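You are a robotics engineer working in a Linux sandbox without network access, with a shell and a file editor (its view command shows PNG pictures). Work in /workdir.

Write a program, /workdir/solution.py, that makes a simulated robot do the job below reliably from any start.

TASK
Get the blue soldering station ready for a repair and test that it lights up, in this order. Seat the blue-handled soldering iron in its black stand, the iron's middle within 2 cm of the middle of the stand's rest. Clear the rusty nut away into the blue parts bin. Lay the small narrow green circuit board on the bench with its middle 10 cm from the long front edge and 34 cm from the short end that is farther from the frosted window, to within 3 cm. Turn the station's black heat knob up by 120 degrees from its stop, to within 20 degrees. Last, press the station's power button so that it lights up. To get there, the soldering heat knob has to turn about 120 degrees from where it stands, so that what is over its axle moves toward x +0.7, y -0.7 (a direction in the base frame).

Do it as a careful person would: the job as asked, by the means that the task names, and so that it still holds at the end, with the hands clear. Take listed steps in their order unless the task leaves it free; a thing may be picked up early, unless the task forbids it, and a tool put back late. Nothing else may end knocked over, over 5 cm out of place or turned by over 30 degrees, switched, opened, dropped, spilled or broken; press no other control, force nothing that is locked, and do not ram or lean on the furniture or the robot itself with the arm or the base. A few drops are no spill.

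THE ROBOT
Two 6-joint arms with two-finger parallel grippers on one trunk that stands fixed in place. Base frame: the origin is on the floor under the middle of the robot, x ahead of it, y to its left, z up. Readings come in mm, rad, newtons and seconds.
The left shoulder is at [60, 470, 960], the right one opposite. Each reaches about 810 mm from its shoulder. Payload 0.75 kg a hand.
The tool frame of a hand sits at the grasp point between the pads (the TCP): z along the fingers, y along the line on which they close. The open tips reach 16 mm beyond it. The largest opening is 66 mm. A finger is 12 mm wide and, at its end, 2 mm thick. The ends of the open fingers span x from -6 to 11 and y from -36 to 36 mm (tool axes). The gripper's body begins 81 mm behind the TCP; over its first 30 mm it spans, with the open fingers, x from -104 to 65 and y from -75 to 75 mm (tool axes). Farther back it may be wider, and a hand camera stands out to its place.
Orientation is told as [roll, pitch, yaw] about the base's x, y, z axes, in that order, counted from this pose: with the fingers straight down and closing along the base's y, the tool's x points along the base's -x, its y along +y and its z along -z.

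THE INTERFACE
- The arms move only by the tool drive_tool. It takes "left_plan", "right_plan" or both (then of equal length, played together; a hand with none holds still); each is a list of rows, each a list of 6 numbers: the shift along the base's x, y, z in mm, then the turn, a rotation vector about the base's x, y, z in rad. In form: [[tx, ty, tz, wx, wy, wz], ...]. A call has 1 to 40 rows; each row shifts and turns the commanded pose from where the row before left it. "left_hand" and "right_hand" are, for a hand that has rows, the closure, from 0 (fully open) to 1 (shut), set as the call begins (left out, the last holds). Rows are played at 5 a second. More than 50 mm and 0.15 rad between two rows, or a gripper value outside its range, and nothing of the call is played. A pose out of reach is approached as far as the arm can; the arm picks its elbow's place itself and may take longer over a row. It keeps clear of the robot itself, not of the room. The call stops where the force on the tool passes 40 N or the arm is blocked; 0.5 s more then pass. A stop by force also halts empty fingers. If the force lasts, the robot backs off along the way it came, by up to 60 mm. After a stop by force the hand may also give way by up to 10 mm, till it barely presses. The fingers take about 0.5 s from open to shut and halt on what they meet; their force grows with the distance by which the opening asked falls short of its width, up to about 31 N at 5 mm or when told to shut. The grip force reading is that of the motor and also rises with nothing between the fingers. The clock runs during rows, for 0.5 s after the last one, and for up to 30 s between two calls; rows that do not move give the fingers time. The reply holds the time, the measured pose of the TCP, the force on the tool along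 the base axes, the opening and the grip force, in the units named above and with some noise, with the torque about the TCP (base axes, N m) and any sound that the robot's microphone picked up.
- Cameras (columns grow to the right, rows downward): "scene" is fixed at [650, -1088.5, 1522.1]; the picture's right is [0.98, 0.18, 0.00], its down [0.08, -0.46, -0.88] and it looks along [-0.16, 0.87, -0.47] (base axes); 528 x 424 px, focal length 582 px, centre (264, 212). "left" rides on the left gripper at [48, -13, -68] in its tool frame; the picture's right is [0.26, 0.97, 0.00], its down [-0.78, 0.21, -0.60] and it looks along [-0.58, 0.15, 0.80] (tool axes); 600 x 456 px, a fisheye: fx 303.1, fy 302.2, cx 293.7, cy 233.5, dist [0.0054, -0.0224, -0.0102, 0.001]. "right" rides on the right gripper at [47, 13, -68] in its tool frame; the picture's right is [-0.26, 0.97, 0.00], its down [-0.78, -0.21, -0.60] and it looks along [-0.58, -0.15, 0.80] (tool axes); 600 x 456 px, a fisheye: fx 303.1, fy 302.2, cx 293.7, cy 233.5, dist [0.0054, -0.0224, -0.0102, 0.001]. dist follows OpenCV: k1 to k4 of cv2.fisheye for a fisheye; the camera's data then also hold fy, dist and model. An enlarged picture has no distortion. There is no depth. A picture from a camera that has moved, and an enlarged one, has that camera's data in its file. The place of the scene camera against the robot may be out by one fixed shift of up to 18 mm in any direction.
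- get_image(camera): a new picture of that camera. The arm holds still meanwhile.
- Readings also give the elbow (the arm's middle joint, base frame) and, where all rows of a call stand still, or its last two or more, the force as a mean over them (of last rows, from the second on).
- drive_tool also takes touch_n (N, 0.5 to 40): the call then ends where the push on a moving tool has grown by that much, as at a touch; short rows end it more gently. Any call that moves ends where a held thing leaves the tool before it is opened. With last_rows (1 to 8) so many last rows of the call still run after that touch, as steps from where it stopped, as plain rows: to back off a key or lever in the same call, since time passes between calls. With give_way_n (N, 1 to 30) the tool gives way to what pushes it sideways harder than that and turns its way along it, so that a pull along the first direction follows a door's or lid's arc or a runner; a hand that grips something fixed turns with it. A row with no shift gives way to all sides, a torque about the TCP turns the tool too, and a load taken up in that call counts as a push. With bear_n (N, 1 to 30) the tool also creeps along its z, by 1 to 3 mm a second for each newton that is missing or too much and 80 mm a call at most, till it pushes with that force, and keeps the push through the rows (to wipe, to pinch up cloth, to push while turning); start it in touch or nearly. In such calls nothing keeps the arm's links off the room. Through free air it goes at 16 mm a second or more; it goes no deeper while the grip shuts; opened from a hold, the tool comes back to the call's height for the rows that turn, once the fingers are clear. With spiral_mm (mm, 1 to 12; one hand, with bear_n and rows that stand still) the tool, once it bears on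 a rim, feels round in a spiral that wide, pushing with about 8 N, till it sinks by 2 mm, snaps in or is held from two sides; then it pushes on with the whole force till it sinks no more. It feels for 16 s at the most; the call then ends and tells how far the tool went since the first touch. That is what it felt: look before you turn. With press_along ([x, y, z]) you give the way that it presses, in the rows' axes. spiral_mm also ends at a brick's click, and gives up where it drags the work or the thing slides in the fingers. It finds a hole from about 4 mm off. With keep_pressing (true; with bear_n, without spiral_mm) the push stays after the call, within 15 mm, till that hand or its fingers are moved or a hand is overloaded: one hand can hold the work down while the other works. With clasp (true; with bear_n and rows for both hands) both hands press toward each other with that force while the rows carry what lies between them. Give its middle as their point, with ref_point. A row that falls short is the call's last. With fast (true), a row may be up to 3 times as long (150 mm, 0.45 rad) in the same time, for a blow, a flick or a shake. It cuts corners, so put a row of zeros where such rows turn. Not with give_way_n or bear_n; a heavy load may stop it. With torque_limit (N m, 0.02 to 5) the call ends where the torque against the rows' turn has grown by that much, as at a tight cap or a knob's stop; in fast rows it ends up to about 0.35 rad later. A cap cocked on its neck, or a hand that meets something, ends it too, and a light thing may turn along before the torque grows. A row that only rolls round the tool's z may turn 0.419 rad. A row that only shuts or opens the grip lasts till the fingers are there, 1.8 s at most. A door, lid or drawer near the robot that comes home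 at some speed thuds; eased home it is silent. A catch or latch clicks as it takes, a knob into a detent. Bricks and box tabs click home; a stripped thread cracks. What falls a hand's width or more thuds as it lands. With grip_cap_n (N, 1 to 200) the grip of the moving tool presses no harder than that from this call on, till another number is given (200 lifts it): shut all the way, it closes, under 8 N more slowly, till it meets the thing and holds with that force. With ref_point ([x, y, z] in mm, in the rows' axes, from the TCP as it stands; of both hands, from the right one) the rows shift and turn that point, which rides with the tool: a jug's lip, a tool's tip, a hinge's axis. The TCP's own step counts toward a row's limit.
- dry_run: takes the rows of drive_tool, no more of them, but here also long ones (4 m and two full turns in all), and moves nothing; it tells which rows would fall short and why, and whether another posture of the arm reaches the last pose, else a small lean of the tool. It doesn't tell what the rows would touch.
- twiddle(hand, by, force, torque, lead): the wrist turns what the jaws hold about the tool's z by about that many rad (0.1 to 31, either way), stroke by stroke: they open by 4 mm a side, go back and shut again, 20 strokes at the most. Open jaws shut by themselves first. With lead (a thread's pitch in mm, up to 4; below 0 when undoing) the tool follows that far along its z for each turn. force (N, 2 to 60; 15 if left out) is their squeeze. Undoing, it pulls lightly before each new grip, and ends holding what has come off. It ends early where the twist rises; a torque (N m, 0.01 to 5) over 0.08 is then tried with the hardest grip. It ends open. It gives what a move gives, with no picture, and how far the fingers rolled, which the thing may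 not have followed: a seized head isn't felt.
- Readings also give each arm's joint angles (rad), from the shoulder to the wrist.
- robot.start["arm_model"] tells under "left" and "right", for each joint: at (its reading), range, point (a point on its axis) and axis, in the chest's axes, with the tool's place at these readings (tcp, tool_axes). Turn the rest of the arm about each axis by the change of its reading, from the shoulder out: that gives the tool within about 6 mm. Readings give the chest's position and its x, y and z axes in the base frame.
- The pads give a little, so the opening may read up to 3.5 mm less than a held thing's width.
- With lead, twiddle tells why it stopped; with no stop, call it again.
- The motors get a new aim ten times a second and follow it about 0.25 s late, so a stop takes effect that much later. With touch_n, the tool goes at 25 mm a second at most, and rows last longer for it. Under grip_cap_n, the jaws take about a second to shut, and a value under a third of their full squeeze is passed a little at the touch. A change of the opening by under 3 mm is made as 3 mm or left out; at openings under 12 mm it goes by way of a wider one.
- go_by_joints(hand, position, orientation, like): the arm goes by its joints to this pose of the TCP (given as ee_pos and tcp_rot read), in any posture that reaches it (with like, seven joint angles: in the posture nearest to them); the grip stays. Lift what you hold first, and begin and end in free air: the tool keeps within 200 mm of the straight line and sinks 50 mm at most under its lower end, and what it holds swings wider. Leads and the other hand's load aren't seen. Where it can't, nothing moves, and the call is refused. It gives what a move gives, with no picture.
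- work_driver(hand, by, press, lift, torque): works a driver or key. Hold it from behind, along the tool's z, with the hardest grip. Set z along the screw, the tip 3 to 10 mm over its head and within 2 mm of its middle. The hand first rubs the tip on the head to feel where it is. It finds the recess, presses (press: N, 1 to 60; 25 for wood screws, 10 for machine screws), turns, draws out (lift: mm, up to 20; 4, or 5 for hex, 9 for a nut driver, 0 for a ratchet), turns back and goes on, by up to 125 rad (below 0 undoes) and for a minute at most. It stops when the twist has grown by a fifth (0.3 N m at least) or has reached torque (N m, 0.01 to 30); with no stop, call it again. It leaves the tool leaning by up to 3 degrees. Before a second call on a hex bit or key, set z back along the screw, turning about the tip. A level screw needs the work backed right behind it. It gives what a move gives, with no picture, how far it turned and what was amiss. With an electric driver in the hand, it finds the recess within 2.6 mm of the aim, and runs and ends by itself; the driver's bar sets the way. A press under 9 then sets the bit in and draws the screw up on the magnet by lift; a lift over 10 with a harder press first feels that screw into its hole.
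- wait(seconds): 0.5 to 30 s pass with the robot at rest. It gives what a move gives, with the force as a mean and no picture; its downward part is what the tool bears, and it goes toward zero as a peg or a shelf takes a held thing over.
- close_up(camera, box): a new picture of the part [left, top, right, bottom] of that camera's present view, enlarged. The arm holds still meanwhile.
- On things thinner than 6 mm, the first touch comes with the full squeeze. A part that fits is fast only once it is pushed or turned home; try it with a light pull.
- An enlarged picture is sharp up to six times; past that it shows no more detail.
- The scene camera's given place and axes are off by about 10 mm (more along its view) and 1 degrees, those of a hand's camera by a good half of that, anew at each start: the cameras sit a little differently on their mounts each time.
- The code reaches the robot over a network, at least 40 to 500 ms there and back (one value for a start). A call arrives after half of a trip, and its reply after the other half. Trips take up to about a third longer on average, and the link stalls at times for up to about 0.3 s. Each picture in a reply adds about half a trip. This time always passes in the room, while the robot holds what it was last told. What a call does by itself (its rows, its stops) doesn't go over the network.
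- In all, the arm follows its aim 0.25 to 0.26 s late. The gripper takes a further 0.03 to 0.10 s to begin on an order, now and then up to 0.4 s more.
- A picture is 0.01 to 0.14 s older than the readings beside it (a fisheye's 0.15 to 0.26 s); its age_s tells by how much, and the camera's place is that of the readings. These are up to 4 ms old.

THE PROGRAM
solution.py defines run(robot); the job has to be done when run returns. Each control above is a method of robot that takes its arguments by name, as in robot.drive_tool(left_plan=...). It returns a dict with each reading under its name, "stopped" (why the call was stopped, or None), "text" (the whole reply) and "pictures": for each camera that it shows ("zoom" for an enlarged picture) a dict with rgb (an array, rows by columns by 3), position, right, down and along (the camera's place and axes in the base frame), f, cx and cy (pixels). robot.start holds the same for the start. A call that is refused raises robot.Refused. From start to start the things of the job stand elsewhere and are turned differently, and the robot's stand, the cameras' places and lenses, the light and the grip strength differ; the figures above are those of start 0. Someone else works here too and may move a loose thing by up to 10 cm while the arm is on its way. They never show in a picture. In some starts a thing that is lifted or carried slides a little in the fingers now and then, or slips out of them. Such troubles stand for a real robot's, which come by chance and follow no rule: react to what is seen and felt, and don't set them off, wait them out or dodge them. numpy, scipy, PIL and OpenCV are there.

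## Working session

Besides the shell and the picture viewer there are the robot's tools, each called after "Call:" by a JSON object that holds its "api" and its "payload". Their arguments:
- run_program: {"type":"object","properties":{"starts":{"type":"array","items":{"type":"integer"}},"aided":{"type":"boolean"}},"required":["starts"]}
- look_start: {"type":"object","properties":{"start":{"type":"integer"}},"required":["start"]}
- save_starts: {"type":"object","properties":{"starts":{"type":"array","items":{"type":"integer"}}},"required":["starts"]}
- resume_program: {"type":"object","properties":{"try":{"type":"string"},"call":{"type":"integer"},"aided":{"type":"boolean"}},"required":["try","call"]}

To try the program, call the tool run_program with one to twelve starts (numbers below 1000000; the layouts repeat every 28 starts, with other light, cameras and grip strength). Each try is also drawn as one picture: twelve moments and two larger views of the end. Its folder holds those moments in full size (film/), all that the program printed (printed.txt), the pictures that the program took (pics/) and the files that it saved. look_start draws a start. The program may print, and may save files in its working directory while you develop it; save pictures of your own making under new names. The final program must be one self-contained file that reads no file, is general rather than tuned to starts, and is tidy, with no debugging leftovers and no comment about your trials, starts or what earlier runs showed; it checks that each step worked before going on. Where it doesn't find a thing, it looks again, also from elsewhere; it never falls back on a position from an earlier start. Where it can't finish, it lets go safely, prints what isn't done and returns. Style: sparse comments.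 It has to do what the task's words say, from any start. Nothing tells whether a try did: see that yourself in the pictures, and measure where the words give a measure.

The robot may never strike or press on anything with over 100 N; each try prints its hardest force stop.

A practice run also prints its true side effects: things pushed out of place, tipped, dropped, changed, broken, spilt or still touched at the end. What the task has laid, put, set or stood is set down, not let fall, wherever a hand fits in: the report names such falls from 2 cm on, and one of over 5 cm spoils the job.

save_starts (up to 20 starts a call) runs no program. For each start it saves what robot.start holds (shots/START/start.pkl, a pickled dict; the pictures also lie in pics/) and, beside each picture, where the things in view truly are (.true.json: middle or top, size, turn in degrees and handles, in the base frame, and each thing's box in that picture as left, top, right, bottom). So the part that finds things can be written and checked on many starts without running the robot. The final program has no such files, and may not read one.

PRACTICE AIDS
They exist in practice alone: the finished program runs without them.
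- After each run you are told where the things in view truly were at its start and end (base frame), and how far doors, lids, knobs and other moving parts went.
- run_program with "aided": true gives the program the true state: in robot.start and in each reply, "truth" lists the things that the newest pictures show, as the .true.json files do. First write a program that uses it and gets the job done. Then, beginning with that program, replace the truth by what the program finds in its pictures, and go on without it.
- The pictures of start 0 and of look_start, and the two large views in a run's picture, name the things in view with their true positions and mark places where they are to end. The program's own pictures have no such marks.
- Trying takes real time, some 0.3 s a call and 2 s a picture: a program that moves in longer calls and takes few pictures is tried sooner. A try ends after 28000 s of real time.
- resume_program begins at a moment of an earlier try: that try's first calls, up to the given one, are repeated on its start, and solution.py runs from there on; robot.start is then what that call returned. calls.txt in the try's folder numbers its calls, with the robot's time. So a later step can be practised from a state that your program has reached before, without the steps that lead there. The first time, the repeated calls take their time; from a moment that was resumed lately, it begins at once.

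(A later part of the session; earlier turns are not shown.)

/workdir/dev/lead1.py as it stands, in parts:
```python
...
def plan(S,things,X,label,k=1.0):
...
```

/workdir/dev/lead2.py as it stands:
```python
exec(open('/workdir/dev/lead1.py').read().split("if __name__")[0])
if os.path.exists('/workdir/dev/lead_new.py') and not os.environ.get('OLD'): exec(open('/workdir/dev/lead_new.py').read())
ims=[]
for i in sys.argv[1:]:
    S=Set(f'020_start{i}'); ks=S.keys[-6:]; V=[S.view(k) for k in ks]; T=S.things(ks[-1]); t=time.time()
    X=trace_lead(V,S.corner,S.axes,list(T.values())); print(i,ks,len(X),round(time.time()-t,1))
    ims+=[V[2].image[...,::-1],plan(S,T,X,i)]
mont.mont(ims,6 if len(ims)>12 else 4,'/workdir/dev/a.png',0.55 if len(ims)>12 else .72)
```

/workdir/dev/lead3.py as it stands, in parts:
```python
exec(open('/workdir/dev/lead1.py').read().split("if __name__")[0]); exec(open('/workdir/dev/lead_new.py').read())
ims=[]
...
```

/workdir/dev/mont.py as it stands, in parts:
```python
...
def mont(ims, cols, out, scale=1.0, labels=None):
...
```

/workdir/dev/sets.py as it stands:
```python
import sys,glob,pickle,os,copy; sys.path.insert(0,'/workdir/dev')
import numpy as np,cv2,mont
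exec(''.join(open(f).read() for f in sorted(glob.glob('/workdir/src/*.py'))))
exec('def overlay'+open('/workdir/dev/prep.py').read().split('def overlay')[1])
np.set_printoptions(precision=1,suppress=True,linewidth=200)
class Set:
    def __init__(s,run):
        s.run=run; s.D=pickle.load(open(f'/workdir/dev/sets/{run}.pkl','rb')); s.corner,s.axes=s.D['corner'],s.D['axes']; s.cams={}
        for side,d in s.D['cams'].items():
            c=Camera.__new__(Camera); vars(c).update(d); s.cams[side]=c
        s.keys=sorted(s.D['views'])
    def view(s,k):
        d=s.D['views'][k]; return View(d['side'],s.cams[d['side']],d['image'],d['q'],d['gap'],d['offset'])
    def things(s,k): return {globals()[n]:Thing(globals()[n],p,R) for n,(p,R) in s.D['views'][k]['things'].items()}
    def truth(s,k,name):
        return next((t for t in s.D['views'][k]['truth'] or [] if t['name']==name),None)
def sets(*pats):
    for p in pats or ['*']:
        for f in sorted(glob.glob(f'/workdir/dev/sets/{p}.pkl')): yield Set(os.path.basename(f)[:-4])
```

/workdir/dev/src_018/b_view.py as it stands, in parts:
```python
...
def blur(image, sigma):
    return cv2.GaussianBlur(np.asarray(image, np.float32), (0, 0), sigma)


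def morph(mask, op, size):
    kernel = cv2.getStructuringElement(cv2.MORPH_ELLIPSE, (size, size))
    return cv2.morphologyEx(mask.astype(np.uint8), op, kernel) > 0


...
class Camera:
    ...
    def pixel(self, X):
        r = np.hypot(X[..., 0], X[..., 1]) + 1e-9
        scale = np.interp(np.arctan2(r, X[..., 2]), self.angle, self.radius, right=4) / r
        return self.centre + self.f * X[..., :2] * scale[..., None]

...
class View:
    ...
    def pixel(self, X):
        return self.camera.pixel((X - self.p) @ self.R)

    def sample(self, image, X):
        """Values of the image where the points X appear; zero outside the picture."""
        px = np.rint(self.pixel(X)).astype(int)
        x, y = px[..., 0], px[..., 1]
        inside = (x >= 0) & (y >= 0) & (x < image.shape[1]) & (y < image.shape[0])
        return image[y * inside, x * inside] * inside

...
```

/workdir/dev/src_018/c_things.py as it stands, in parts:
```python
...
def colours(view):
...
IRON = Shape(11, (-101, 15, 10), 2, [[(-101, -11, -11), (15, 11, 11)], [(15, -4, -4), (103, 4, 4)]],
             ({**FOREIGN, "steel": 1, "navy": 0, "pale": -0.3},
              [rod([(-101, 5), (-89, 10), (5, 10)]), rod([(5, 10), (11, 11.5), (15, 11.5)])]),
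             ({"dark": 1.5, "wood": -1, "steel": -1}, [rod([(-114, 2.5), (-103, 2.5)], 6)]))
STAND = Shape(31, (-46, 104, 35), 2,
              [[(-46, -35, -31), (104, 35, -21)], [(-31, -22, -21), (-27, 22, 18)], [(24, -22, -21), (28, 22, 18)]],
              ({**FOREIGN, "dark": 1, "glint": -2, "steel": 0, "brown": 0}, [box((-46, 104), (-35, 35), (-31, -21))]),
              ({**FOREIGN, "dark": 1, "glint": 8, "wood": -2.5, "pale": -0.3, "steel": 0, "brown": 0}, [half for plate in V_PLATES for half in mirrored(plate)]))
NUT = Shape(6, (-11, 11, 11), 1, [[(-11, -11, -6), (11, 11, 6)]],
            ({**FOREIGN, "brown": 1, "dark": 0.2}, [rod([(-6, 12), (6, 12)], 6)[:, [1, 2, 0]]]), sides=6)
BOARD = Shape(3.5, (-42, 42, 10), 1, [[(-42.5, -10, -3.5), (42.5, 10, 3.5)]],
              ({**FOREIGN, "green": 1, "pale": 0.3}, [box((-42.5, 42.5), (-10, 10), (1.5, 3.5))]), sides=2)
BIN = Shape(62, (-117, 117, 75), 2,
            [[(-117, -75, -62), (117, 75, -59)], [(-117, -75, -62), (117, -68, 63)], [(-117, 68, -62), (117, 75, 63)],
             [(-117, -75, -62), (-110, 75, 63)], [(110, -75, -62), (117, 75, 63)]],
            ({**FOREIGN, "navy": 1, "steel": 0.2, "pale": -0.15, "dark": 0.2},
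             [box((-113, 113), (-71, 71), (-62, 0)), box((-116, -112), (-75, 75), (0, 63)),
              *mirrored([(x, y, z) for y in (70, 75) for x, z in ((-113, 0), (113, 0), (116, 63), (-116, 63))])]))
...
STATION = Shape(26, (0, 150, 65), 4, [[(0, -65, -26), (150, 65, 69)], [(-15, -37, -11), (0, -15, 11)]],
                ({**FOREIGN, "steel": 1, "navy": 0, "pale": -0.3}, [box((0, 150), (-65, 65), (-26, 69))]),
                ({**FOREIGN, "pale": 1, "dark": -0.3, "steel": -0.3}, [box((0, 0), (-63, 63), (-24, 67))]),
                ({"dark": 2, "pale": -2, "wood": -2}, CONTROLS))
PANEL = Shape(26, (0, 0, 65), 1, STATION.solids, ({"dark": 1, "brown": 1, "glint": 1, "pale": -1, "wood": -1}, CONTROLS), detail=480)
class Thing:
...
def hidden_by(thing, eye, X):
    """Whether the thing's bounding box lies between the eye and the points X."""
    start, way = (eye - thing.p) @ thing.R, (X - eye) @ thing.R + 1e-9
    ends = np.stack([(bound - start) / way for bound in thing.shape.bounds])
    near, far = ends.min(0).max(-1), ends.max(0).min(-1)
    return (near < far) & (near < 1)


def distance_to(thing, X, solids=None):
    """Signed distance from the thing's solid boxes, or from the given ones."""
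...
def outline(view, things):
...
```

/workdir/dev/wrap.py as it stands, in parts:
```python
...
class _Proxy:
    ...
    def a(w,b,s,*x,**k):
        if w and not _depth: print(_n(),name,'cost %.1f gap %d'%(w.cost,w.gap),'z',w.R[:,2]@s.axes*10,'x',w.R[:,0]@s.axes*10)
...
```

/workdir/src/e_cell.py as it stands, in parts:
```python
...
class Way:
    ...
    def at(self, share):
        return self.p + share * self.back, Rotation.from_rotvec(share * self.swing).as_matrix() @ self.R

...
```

View /workdir/dev/a.png

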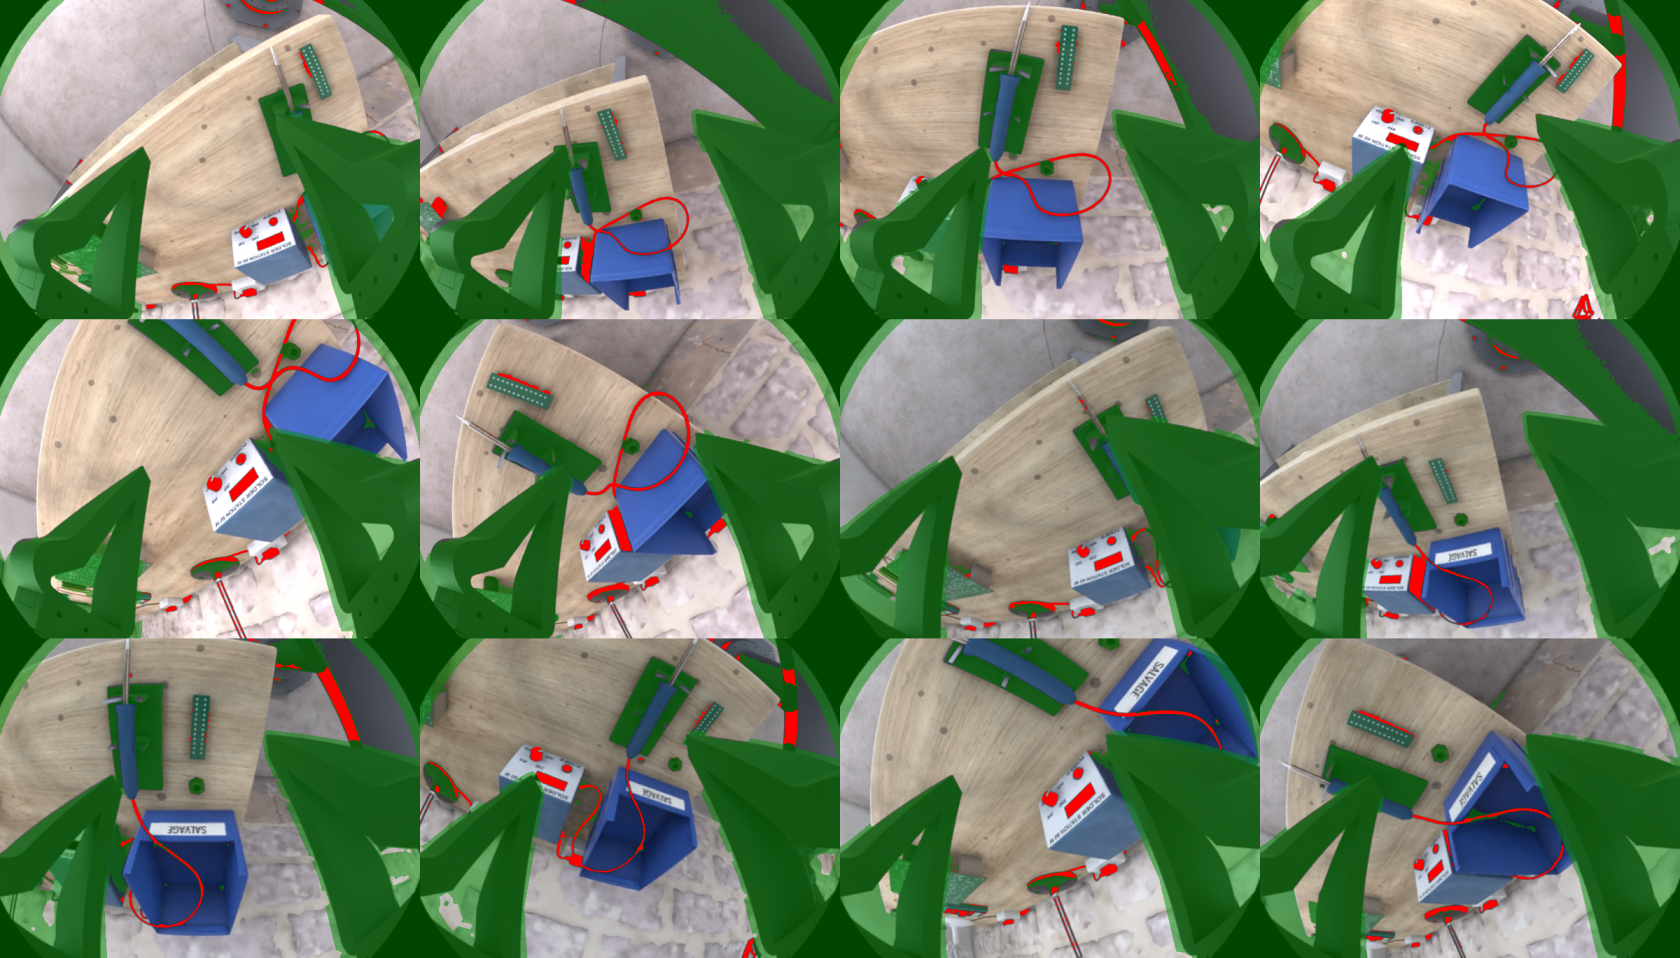

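```bash
cd /workdir; cat dev/lead1.py dev/mont.py dev/plan.py dev/p1.py dev/replay.py
```

```text
exec(open('/workdir/dev/sets.py').read())
import time
def plan(S,things,X,label,k=1.0):
    im=np.full((int(456),int(520),3),235,np.uint8)
    f=lambda P:(((np.atleast_2d(P)-S.corner)@S.axes)[:,:2]*[k,-k]+[90*k,390*k]).astype(np.int32)
    cv2.polylines(im,[f(S.corner+np.array([[0,500,0],[0,0,0],[600,0,0]])@S.axes.T)],False,(0,0,0),1)
    for t in things.values():
        for _,part in t.shape.parts: cv2.polylines(im,[cv2.convexHull(f(t.world(part)))],True,(0,120,0),1)
    if len(X):
        X=X[np.argsort(X[:,2])]
        col=cv2.applyColorMap(np.clip((X[:,2]-TOP)*255/150,0,255).astype(np.uint8)[:,None],cv2.COLORMAP_JET)[:,0]
        for p,c in zip(f(X),col): cv2.circle(im,tuple(map(int,p)),2,tuple(map(int,c)),-1)
    cv2.putText(im,label,(5,40),0,0.6,(0,0,0),1); return im
if __name__=='__main__':
    ims=[]
    for run,ks in (('019_start5',[32,34,38,40,42]),('019_start9',[59,61,65,67,69]),('018_start16',[87,89]),('019_start13',None),('018_start6',[80,82]),('019_start4',None)):
        S=Set(run); 
        if ks is None:
            n=[int(l.split()[0]) for l in open(f'/workdir/runs/{run}/trace.txt') if '# lay_board' in l][0]; ks=[k for k in S.keys if k<=n][-2:]
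        ks=[k for k in ks if k in S.keys]; V=[S.view(k) for k in ks]; T=S.things(ks[-1]); t=time.time()
        X=trace_lead(V,S.corner,S.axes,list(T.values())); print(run,ks,len(X),time.time()-t)
        ims+=[V[-2].image[...,::-1],plan(S,T,X,run)]
    mont.mont(ims,4,'/workdir/dev/a.png',0.72)
import cv2, numpy as np, sys
def mont(ims, cols, out, scale=1.0, labels=None):
    ims=[cv2.imread(i) if isinstance(i,str) else i for i in ims]
    h=max(i.shape[0] for i in ims); w=max(i.shape[1] for i in ims)
    rows=(len(ims)+cols-1)//cols
    M=np.zeros((rows*h,cols*w,3),np.uint8)
    for k,i in enumerate(ims):
        i=i.copy()
        if labels: cv2.putText(i,str(labels[k]),(5,20),0,0.6,(0,0,255),2)
        M[k//cols*h:k//cols*h+i.shape[0],k%cols*w:k%cols*w+i.shape[1]]=i
    if scale!=1: M=cv2.resize(M,None,fx=scale,fy=scale,interpolation=cv2.INTER_AREA if scale<1 else cv2.INTER_CUBIC)
    cv2.imwrite(out,M)
if __name__=='__main__':
    out=sys.argv[1]; cols=int(sys.argv[2]); sc=float(sys.argv[3]); fs=sys.argv[4:]
    mont(fs,cols,out,sc,[f.split('/')[-3][-10:]+'/'+f.split('/')[-1][:-4] if f.count('/')>1 else f for f in fs])
import sys,glob,pickle,time; sys.path.insert(0,'/workdir/dev')
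import truth as TR
exec(''.join(open(f).read() for f in sorted(glob.glob('/workdir/src/*.py'))))
np.set_printoptions(precision=1,suppress=True,linewidth=200)
class Rb: start=pickle.load(open('/workdir/shots/0/start.pkl','rb'))
def job(i):
    T=TR.things(i); j=Job(Rb); j.corner=TR.corner(T); j.axes=rz(-np.pi/4)
    P=lambda n:np.array(T[n].get('centre') or T[n].get('top'),float); Y=lambda n,a=0:rz(np.radians(T[n]['yaw']+a))
    j.things[IRON]=Thing(IRON,P('soldering iron'),Y('soldering iron'))
    j.things[STAND]=Thing(STAND,P('iron stand'),Y('iron stand',90))
    j.things[NUT]=Thing(NUT,P('rusty nut'),Y('rusty nut',30))
    j.things[BOARD]=Thing(BOARD,P('green circuit board'),Y('green circuit board'))
    j.things[BIN]=Thing(BIN,P('salvage bin'),Y('salvage bin',90))
    R=rz(np.pi/4); j.things[STATION]=Thing(STATION,P('soldering heat knob')-R@[-8,-26,0],R)
    for a in (j.left,j.right): a.read=ik(a.side,np.array([350,-200 if a is j.right else 200,1100.]),hand_rot(0))
    return j
def B(j,p): return ((p-j.corner)@j.axes)[:2].round()
def seat_at(j,nose):
    s=j.things[STAND]; L=s.R@rz(0 if s.R[:,0]@nose>0 else np.pi)
    return Thing(IRON,s.p+L@[11,0,5],L@ry(DIP))
def c(w): return '  -' if w is None else '%3.0f'%w.cost
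def tilt(w): return '  ' if w is None else '%2.0f'%np.degrees(np.arccos(-w.R[2,2]))
def held(t,w): return Thing(t.shape,(t.p-w.p)@w.R,w.R.T@t.R)
exec(open('/workdir/dev/plan.py').read())
for i in [int(a) for a in sys.argv[1:]] or range(28):
    j=job(i); t0=time.time(); I=j.things[IRON]; S=j.things[STAND]; sh=SHOULDER['right']
    j.nose=j.axes@[1,-.8,0]; j.nose=j.lying(S)[:,0]; cr=j.cramp(S)
    if cr>27:
        w=j.stand_way(S); p,R=w.p,w.R; j.right.read=j.right.solve(p,R)
        def pk(*a): j.right.load=held(S,w); return True
        def st(arm,pose,**k): arm.read=arm.solve(*pose)
        def wd(arm,g): j.things[STAND]=arm.load.held_by(*arm.pose); arm.load=None
        j.pick,j.straight,j.withdraw,j.hunt,j.trace=pk,st,wd,lambda *a:0,lambda:0
        j.slide(j.right,STAND,None,j.cramp,(16,26,36),degrees(-18,18,6)); S2=j.things[STAND]
        print(i,'SHIFT cramp %.0f -> %.0f'%(cr,j.cramp(S2)),'grip',c(w),tilt(w),B(j,S2.p)-B(j,S.p),np.degrees(rotvec(S2.R@S.R.T))[2].round()); S=S2
    w=j.iron_way(I)
    if w is None or w.cost>40: d=j.drag_way(I); print(i,'DRAG',c(d),tilt(d),d and (d.gap,held(I,d).p))
    0; out=f'{i:2d} iron d{np.linalg.norm((I.p-sh)[:2]):.0f} c{c(w)} t{tilt(w)} | stand d{np.linalg.norm((S.p-sh)[:2]):.0f}'
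    nose=j.axes@[1,-.8,0]
    if w:
        s=j.seat_way(held(I,w)); out+=f' c{c(s)} t{tilt(s)}'; nose=s.R@held(I,w).R[:,0]
    else: out+='         '
    for sg in (1,-1):
        T=seat_at(j,sg*nose); X=T.world(np.c_[np.linspace(-125,103,40),np.zeros((40,2))])
        out+=' room %3.0f'%min((distance_to(j.things[o],X)-np.where(np.arange(40)<25,10,3)).min() for o in (BIN,STATION))
    j.things[IRON]=seat_at(j,nose)
    N=j.things[NUT]; w=j.nut_way(N); out+=f' | nut d{np.linalg.norm((N.p-SHOULDER["left"])[:2]):.0f} c{c(w)} t{tilt(w)}'
    if w: j.left.load=held(N,w); w=j.bin_way(j.left.load); out+=f' bin c{c(w)}'; j.left.load=None
    del j.things[NUT]
    D=j.things[BOARD]; w=j.board_way(D); out+=f' | board c{c(w)} t{tilt(w)}'
    if w:
        j.right.load=held(D,w); j.right.read=j.right.solve(w.p,w.R); w=j.lay_way(j.right.load); out+=f' lay c{c(w)}'
        if w: j.things[BOARD]=j.right.load.held_by(w.p,w.R)
        j.right.load=None
    try: w=j.stroke_way(HEAT); out+=f' | knob d{np.linalg.norm((w.p-sh)[:2]):.0f} c{c(w)} {np.degrees(w.stroke).round()}'
    except Trouble: out+=' | knob -'
    w=j.press_way(); out+=f' press c{c(w)} t{tilt(w)}'
    print(out,flush=True)
"""Offline replay of a run with the sources given (default: the run's own solution.py). Keeps a snapshot per picture."""
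import sys,glob,pickle,re,os,copy,time; sys.path.insert(0,'/workdir/dev')
import numpy as np, cv2, mont
class End(Exception): pass
def load(run):
    d=glob.glob(f'/workdir/runs/{run}')[0]; L=pickle.load(open(d+'/log.pkl','rb'))
    files=sorted(f for f in glob.glob(d+'/pics/*.png') if not os.path.basename(f).startswith('000'))
    for k,p in L[0][2]['pictures'].items(): p['rgb']=cv2.imread(f'{d}/pics/000_{k}.png')[...,::-1].copy()
    it=iter(files)
    for n,k,o in L[1:]:
        for c,p in o.get('pictures',{}).items(): p['rgb']=cv2.imread(next(it))[...,::-1].copy()
    return d,L
class Fake:
    class Refused(Exception): pass
    def __init__(s,L,stop=None): s.L=L; s.i=0; s.start=L[0][2]; s.stop=min(stop or len(L),len(L)); s.before=lambda i:None
    def __getattr__(s,name):
        def call(**k):
            s.before(s.i); s.i+=1
            if s.i>=s.stop or s.L[s.i][0]!=name: raise End(s.i)
            if 'refused' in s.L[s.i][2]: raise s.Refused(s.L[s.i][2]['refused'])
            return s.L[s.i][2]
        return call
def replay(run,stop=None,src=None):
    d,L=load(run); code=open(d+'/solution.py').read().split('# ===== practice')[0] if src is None else ''.join(open(f).read() for f in sorted(glob.glob('/workdir/src/*.py')))
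    full=open(d+'/solution.py').read()
    if '\ndef _run(' in full: code+='\n_Done=KeyError\n_n=_say=lambda *a:0\ndef run('+full.split('\ndef _run(')[1]
    N={}; exec(code,N); exec('def overlay'+open('/workdir/dev/prep.py').read().split('def overlay')[1],N)
    R=Fake(L,stop); jobs=[]; snaps={}; init=N['Job'].__init__
    def i2(s,r): init(s,r); jobs.append(s)
    N['Job'].__init__=i2
    vinit=N['View'].__init__; views={}
    def v2(s,*a,**k):
        vinit(s,*a,**k)
        for i in range(R.i,0,-1):
            if any(p['rgb'] is s.image for p in L[i][2].get('pictures',{}).values()): views[i]=s; break
    N['View'].__init__=v2
    def before(i):
        j=jobs[0]; th=dict(j.things)
        for a in (j.left,j.right):
            if a.load is not None: p,Rr=a.pose; th[a.load.shape]=N['Thing'](a.load.shape,p+Rr@a.load.p,Rr@a.load.R)
        snaps[i]=(th,None if j.lead is None else np.array(j.lead.data),{a.side:(a.q.copy(),a.gap) for a in (j.left,j.right)})
    R.before=before
    try: N['run'](R)
    except End: pass
    except N['Trouble'] as e: print('Trouble',e)
    before(R.i)
    return N,jobs[0],views,snaps,L
if __name__=='__main__':
    # replay.py RUN [first last] : overlays
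    a=[int(x) for x in sys.argv[2:]] or [12,999]
    N,job,views,snaps,L=replay(sys.argv[1],stop=None if a[-1]>900 else max(a)+2)
    keys=[k for k in sorted(views) if (a[0]<=k<=a[1] if len(a)==2 else k in a)][:12]; ims=[]
    for k in keys:
        th,lead,_=snaps[max(k,min(i for i in snaps if len(snaps[i][0])>1))]; im=N['overlay'](views[k],list(th.values()))
        if lead is not None and os.environ.get('LEAD'):
            for p in views[k].pixel(lead[::3]): cv2.circle(im,tuple(map(int,p)),1,(0,255,255),-1)
        ims.append(im)
    mont.mont(ims,min(3,len(ims)) if len(ims)<10 else 4,'/workdir/dev/a.png',float(os.environ.get('SC',0.85 if len(ims)<7 else 0.7)),keys)
```

```bash
cd /workdir; python3 dev/lead2.py 4 5 6 9 11 13 16 17 18 21 23 26
```

```text
4 [32, 34, 36, 38, 40, 42] 1764 2.0
5 [32, 34, 36, 38, 40, 42] 2636 1.9
6 [46, 48, 50, 52, 54, 56] 1464 2.1
9 [31, 33, 35, 37, 39, 41] 2162 2.2
11 [45, 47, 49, 51, 53, 55] 1446 2.1
13 [35, 37, 39, 41, 43, 45] 2110 2.0
16 [45, 47, 49, 51, 53, 55] 1881 1.8
17 [60, 62, 64, 66, 68, 70] 1793 1.7
18 [33, 35, 37, 39, 41, 43] 1452 1.9
21 [44, 46, 48, 50, 52, 54] 1815 1.9
23 [32, 34, 36, 38, 40, 42] 1432 1.8
26 [32, 34, 36, 38, 40, 42] 1510 1.9
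```

View /workdir/dev/a.png

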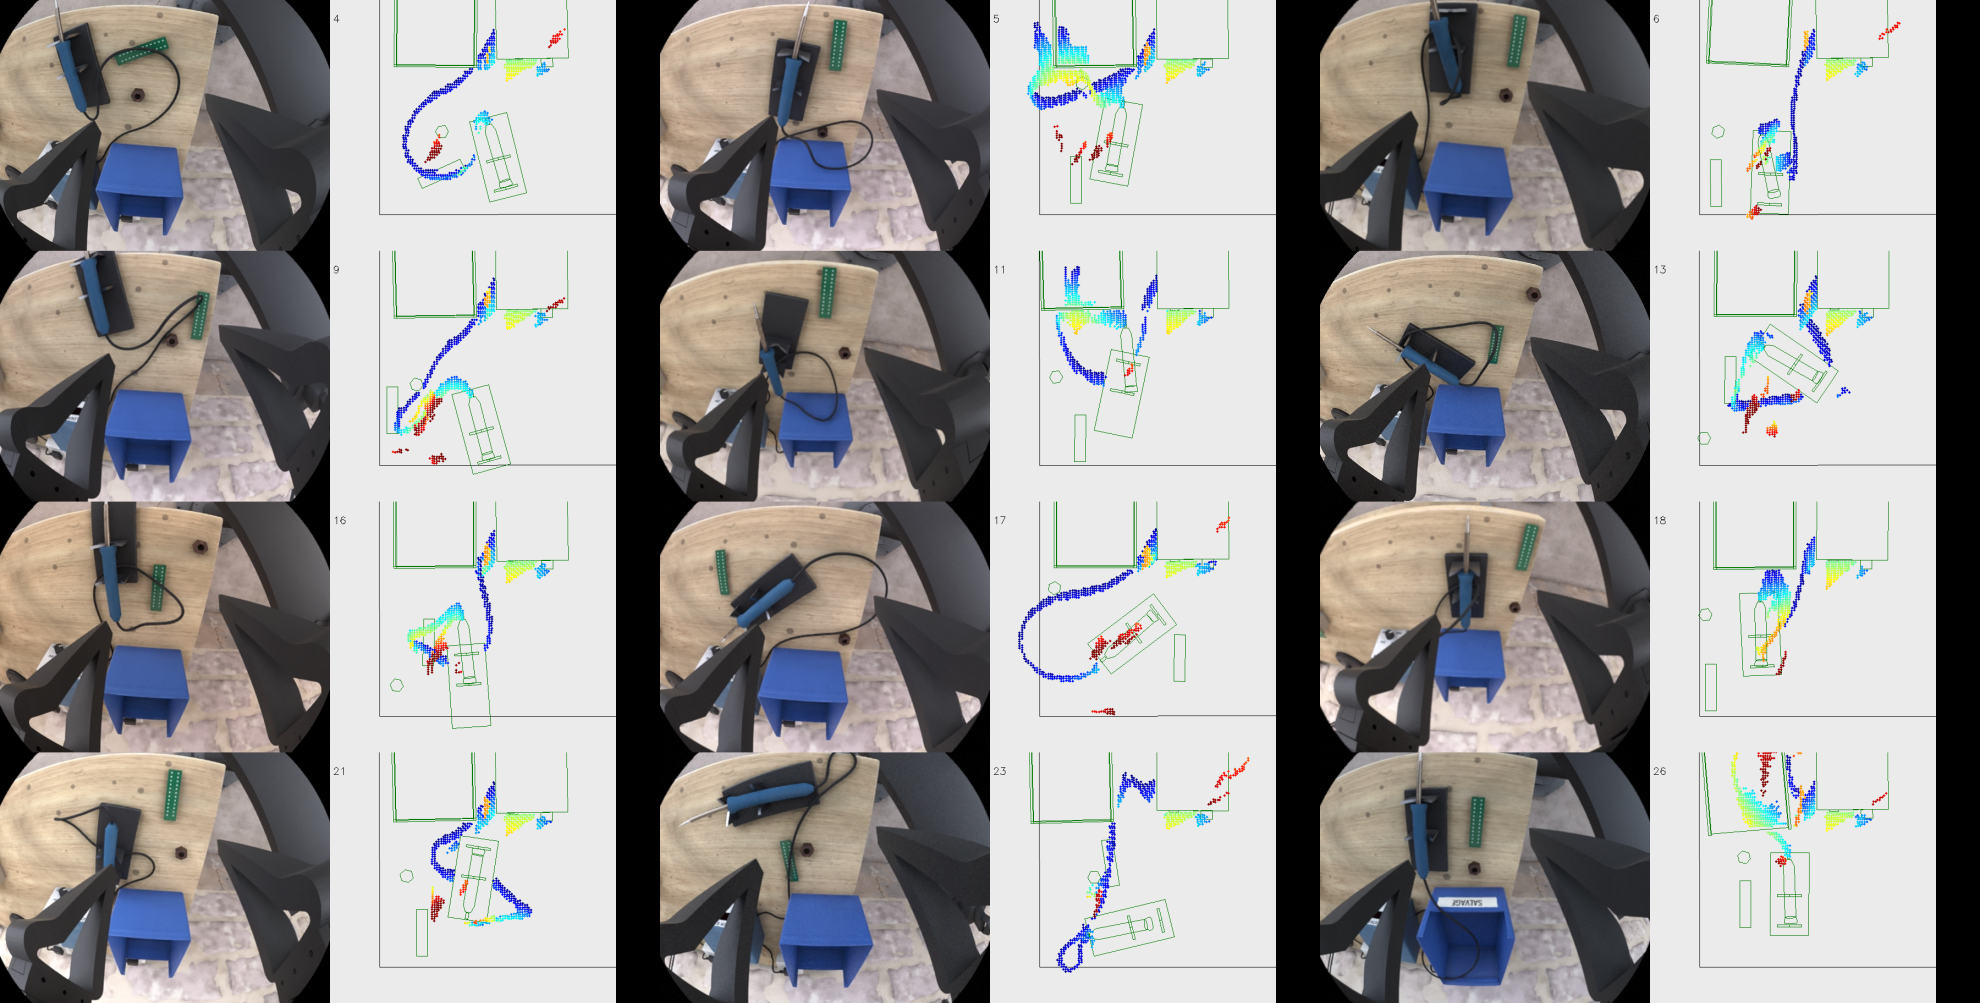

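```bash
cd /workdir; cat > dev/lead_new.py <<'EOF'
def lead_marks(view, things):
    """For each pixel, the angle to the middle of the nearest thin dark line, and that to anything dark or hidden."""
    bright = np.where(view.seen, view.light + np.maximum(view.blue, 0), -3).astype(np.float32)
    around = cv2.morphologyEx(bright, cv2.MORPH_CLOSE, cv2.getStructuringElement(cv2.MORPH_ELLIPSE, (21, 21)))
    thin = (bright < around - 0.4) & (bright < -0.45) & view.seen & ~view.colours["green"] & ~view.colours["brown"]
    black = [Thing(PANEL, t.p, t.R) if t.shape is STATION else t for t in things if t.shape in (STAND, NUT, STATION)]
    thin &= ~morph(outline(view, black), cv2.MORPH_DILATE, 5)
    depth = blur(cv2.distanceTransform(thin.astype(np.uint8), cv2.DIST_L2, 3), 0.8)
    middle = thin & (depth > cv2.dilate(depth, np.ones((5, 5))) - 0.6)
    return [cv2.distanceTransform((~mask).astype(np.uint8), cv2.DIST_L2, 3) / view.camera.f[0] for mask in (middle, thin | (bright < -0.7))]


def trace_lead(views, corner, axes, things):
    """Points that look like a thin dark line from several places, like nothing else from any, and explain those lines best."""
    grid = np.stack(np.meshgrid(np.arange(-60, 420, 4.0), np.arange(-80, 420, 4.0), np.arange(2, 165, 4.0)), -1)
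    X = (corner + grid.reshape(-1, 3) @ axes.T).astype(np.float32)
    marks = [lead_marks(view, things) for view in views]
    for view, (_, blocked) in zip(views, marks):
        X = X[view.sample(blocked * view.wood, X) * np.linalg.norm(X - view.p, axis=1) < 3.5]
    X = X[np.min([distance_to(thing, X) for thing in things], 0) > 2]
    hits, sight, denied = [], np.zeros(X.shape), False
    for view, (line, blocked) in zip(views, marks):
        shown = ~np.any([hidden_by(thing, view.p, X) for thing in things if thing.shape in (BIN, STATION)], 0) | (distance_to(next(t for t in things if t.shape is BIN), X, [BIN.bounds]) < 0)
        reach = np.linalg.norm(X - view.p, axis=1)
        hits.append(np.maximum(0, 1 - ((1 - view.sample(1 - line, X)) * reach / 4.5) ** 2))
        denied |= ~np.any([hidden_by(thing, view.p, X) for thing in things], 0) & (view.sample(blocked, X) * reach > 3.5)
        sight += hits[-1][:, None] * (X - view.p) / reach[:, None]
    votes = np.sum(hits, 0)
    keep = ~denied & (votes > 1.4) & (np.linalg.norm(sight, axis=1) < 0.985 * votes)
    X, votes, hits, owned = X[keep], votes[keep], np.array(hits)[:, keep], 0
    for view, hit in zip(views, hits):
        best = np.zeros(view.seen.shape, np.float32)
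        np.maximum.at(best, tuple(np.rint(view.pixel(X[hit > 0.3])).astype(int).T[::-1]), votes[hit > 0.3])
        owned += (hit > 0.3) & (votes > view.sample(cv2.dilate(best, np.ones((7, 7))), X) - 0.35)
    X = X[owned >= 2]
    if not len(X):
        return X
    _, label = connected_components(cKDTree(X).sparse_distance_matrix(cKDTree(X), 14), directed=False)
    long = [k for k in np.unique(label) if np.linalg.norm(np.ptp(X[label == k], axis=0)) > 20]
    return X[np.isin(label, long)]
EOF
python3 dev/lead2.py 4 5 6 9 11 13 16 17 18 21 23 26
```

```text
4 [32, 34, 36, 38, 40, 42] 303 2.3
5 [32, 34, 36, 38, 40, 42] 483 2.5
6 [46, 48, 50, 52, 54, 56] 231 2.8
9 [31, 33, 35, 37, 39, 41] 311 2.6
11 [45, 47, 49, 51, 53, 55] 330 2.5
13 [35, 37, 39, 41, 43, 45] 348 2.6
16 [45, 47, 49, 51, 53, 55] 309 2.4
17 [60, 62, 64, 66, 68, 70] 277 2.5
18 [33, 35, 37, 39, 41, 43] 166 2.7
21 [44, 46, 48, 50, 52, 54] 305 2.5
23 [32, 34, 36, 38, 40, 42] 289 2.5
26 [32, 34, 36, 38, 40, 42] 334 2.6
```

View /workdir/dev/a.png

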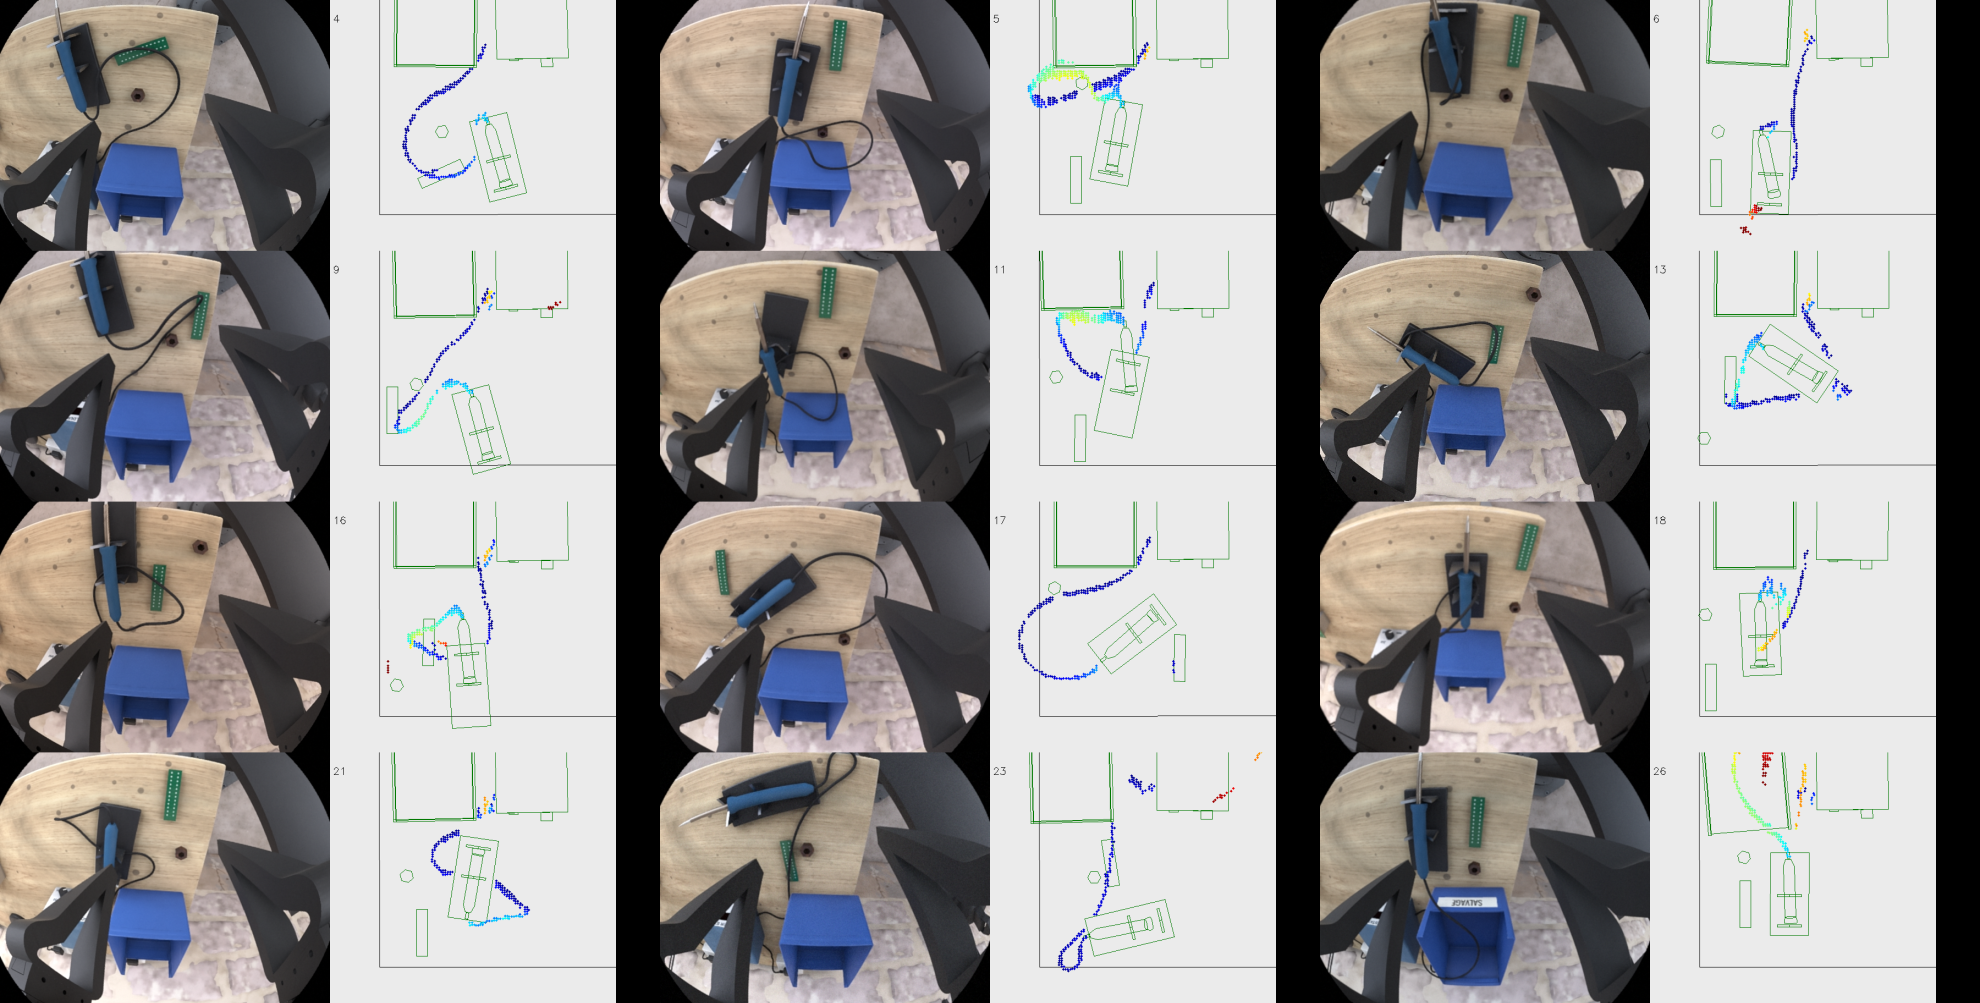

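```bash
cd /workdir; cat > dev/lead4.py <<'EOF'
exec(open('/workdir/dev/lead1.py').read().split("if __name__")[0])
if os.path.exists('/workdir/dev/lead_new.py'): exec(open('/workdir/dev/lead_new.py').read())
ims=[]
for r in sys.argv[1:]:
    S=Set(r.replace(':','_start')); ks=S.keys[:5]; V=[S.view(k) for k in ks]; T=S.things(ks[-1]); t=time.time()
    X=trace_lead(V,S.corner,S.axes,list(T.values())); print(r,ks,len(X),round(time.time()-t,1))
    ims+=[V[3].image[...,::-1],plan(S,T,X,r)]
mont.mont(ims,6 if len(ims)>12 else 4,'/workdir/dev/a.png',0.55 if len(ims)>12 else .72)
EOF
python3 dev/lead4.py 020:{4,5,6,9,11,13,16,17,18,21,23,26}
```

```text
020:4 [3, 5, 7, 9, 11] 280 2.5
020:5 [3, 5, 7, 9, 11] 239 2.9
020:6 [3, 5, 7, 9, 11] 416 3.1
020:9 [3, 5, 7, 9, 11] 317 2.9
020:11 [3, 5, 7, 9, 11] 221 2.7
020:13 [3, 5, 7, 9, 11] 262 2.7
020:16 [3, 5, 7, 9, 11] 175 2.9
020:17 [3, 5, 7, 9, 11] 477 2.7
020:18 [3, 5, 7, 9, 11] 326 2.5
020:21 [3, 5, 7, 9, 11] 248 2.7
020:23 [3, 5, 7, 9, 11] 298 2.5
020:26 [3, 5, 7, 9, 11] 406 2.9
```

View /workdir/dev/a.png

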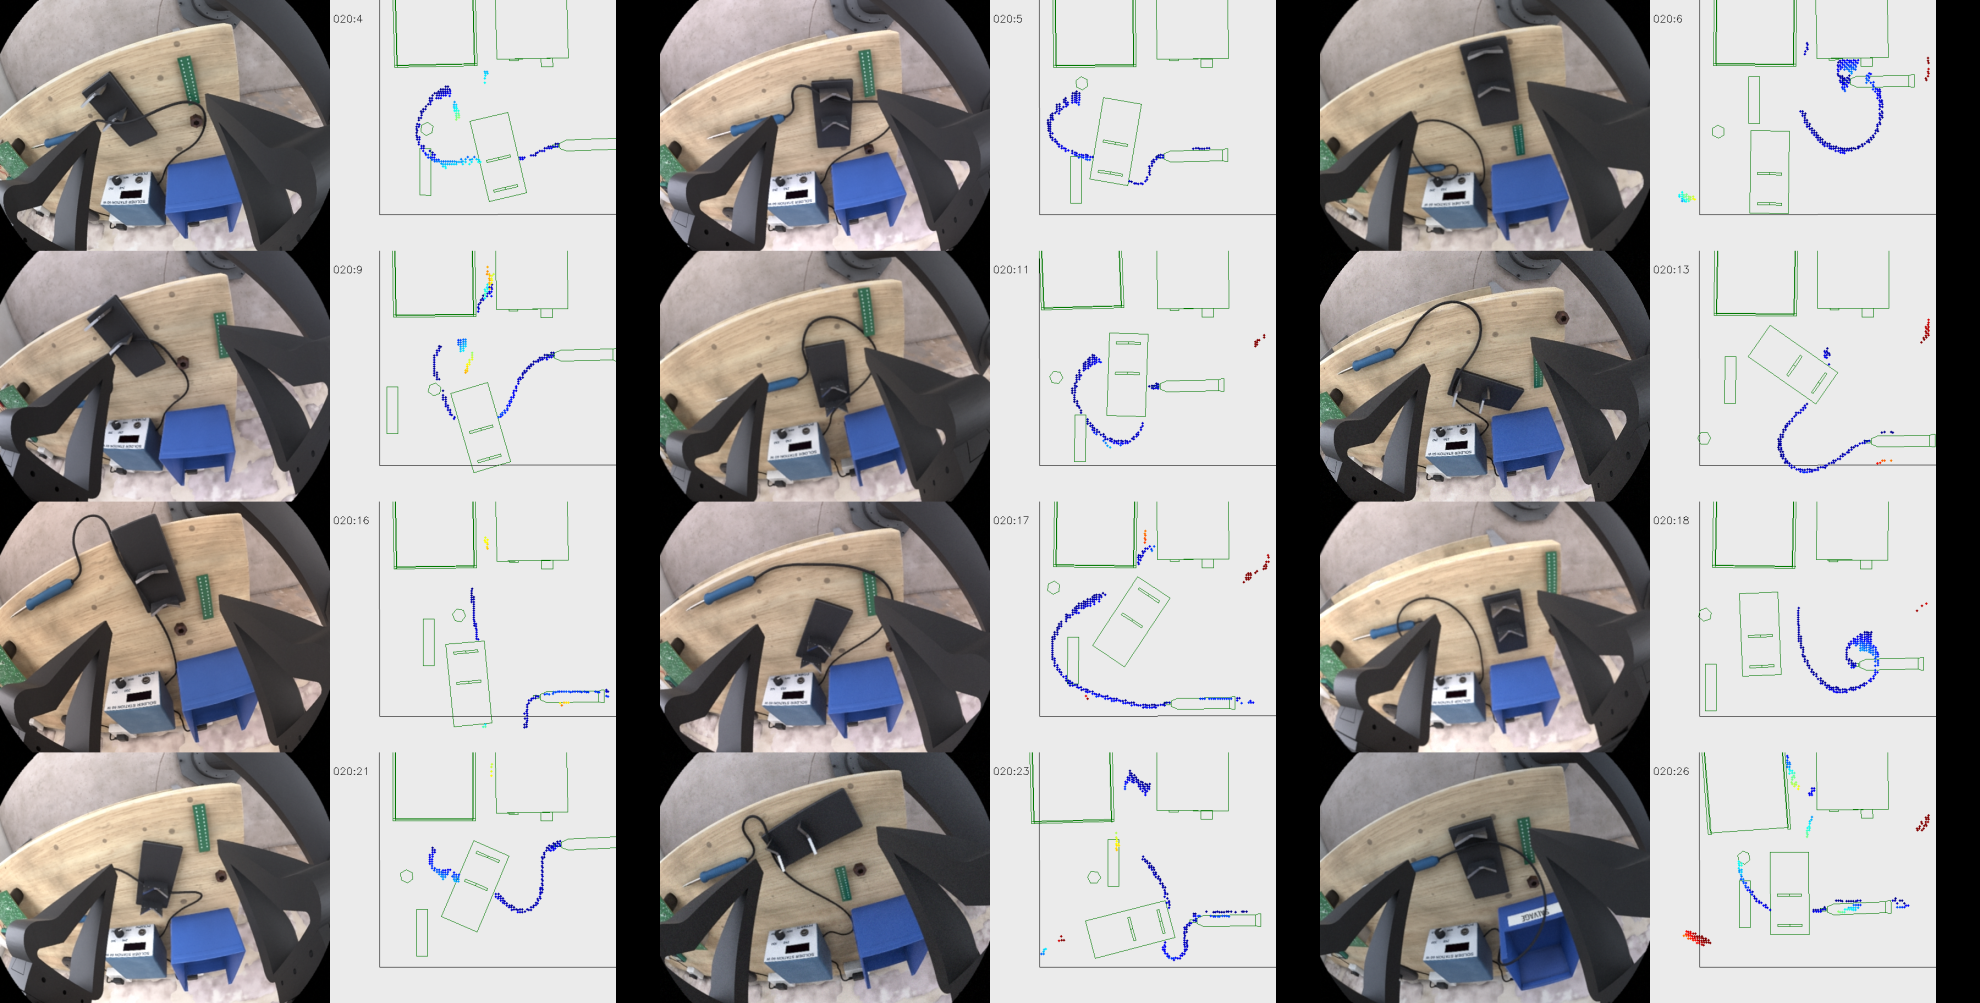

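```bash
cd /workdir; cat > dev/lead5.py <<'EOF'
exec(open('/workdir/dev/lead1.py').read().split("if __name__")[0])
exec(open('/workdir/dev/lead_new.py').read())
for r in sys.argv[1:]:
    S=Set(r.replace(':','_start'))
    for ks in (S.keys[:5],S.keys[-6:]):
        V=[S.view(k) for k in ks]; T=S.things(ks[-1])
        X=trace_lead(V,S.corner,S.axes,list(T.values()))
        vals=[]
        for v in V:
            bright=(v.light+np.maximum(v.blue,0)).astype(np.float32); a,b=lead_marks(v,list(T.values()))
            hit=v.sample(1-a,X)>1-2/np.linalg.norm(X-v.p,axis=1)
            vals.append(np.where(hit,v.sample(cv2.erode(bright,np.ones((5,5))),X),np.nan))
        m=np.nanmedian(vals,0)
        near={n:(distance_to(T[s],X)<7) for n,s in (('iron',IRON),('board',BOARD))}
        near['iron']&=((X-T[IRON].p)@T[IRON].R[:,0]>-85); near['high']=X[:,2]>1020
        near['rest']=~np.any(list(near.values()),0)
        print(r,*[f"{n} {k.sum()} {np.nanpercentile(m[k],[10,50,90]).round(2).tolist()}" for n,k in near.items() if k.sum()>3])
EOF
python3 dev/lead5.py 020:{4,5,13,16,17,23,26} 2>/dev/null
```

```text
020:4 board 10 [-1.34, -1.16, -0.92] rest 270 [-1.41, -1.14, -1.04]
020:4 board 16 [-1.21, -1.16, -0.79] rest 287 [-1.34, -1.2, -1.06]
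020:5 iron 16 [-0.63, -0.56, -0.53] rest 220 [-1.25, -1.13, -1.07]
020:5 rest 483 [-1.19, -0.96, -0.83]
020:13 iron 4 [-0.58, -0.54, -0.5] high 24 [-1.4, -1.27, -0.65] rest 234 [-1.31, -1.19, -1.15]
020:13 iron 12 [-0.56, -0.54, -0.49] board 10 [-0.95, -0.79, -0.69] rest 326 [-1.59, -1.21, -1.03]
020:16 iron 26 [-0.66, -0.62, -0.57] rest 149 [-1.39, -1.22, -0.59]
020:16 board 4 [-1.16, -0.97, -0.79] high 13 [-0.87, -0.57, -0.41] rest 292 [-1.41, -1.18, -1.0]
020:17 iron 22 [-0.68, -0.62, -0.52] board 23 [-1.21, -1.18, -1.13] high 37 [-1.08, -0.94, -0.6] rest 395 [-1.25, -1.1, -1.02]
020:17 board 5 [-0.53, -0.52, -0.51] rest 272 [-1.32, -1.08, -0.97]
020:23 iron 24 [-0.68, -0.63, -0.58] high 8 [-1.27, -1.16, -0.57] rest 266 [-1.4, -1.18, -0.96]
020:23 board 31 [-1.3, -1.25, -1.18] high 12 [-1.29, -1.02, -0.86] rest 246 [-1.32, -1.18, -1.01]
020:26 iron 25 [-0.63, -0.6, -0.56] board 5 [-1.14, -1.11, -1.0] high 128 [-1.35, -1.23, -0.61] rest 248 [-1.23, -1.01, -0.59]
020:26 high 102 [-0.67, -0.63, -0.61] rest 232 [-1.12, -0.97, -0.65]
```

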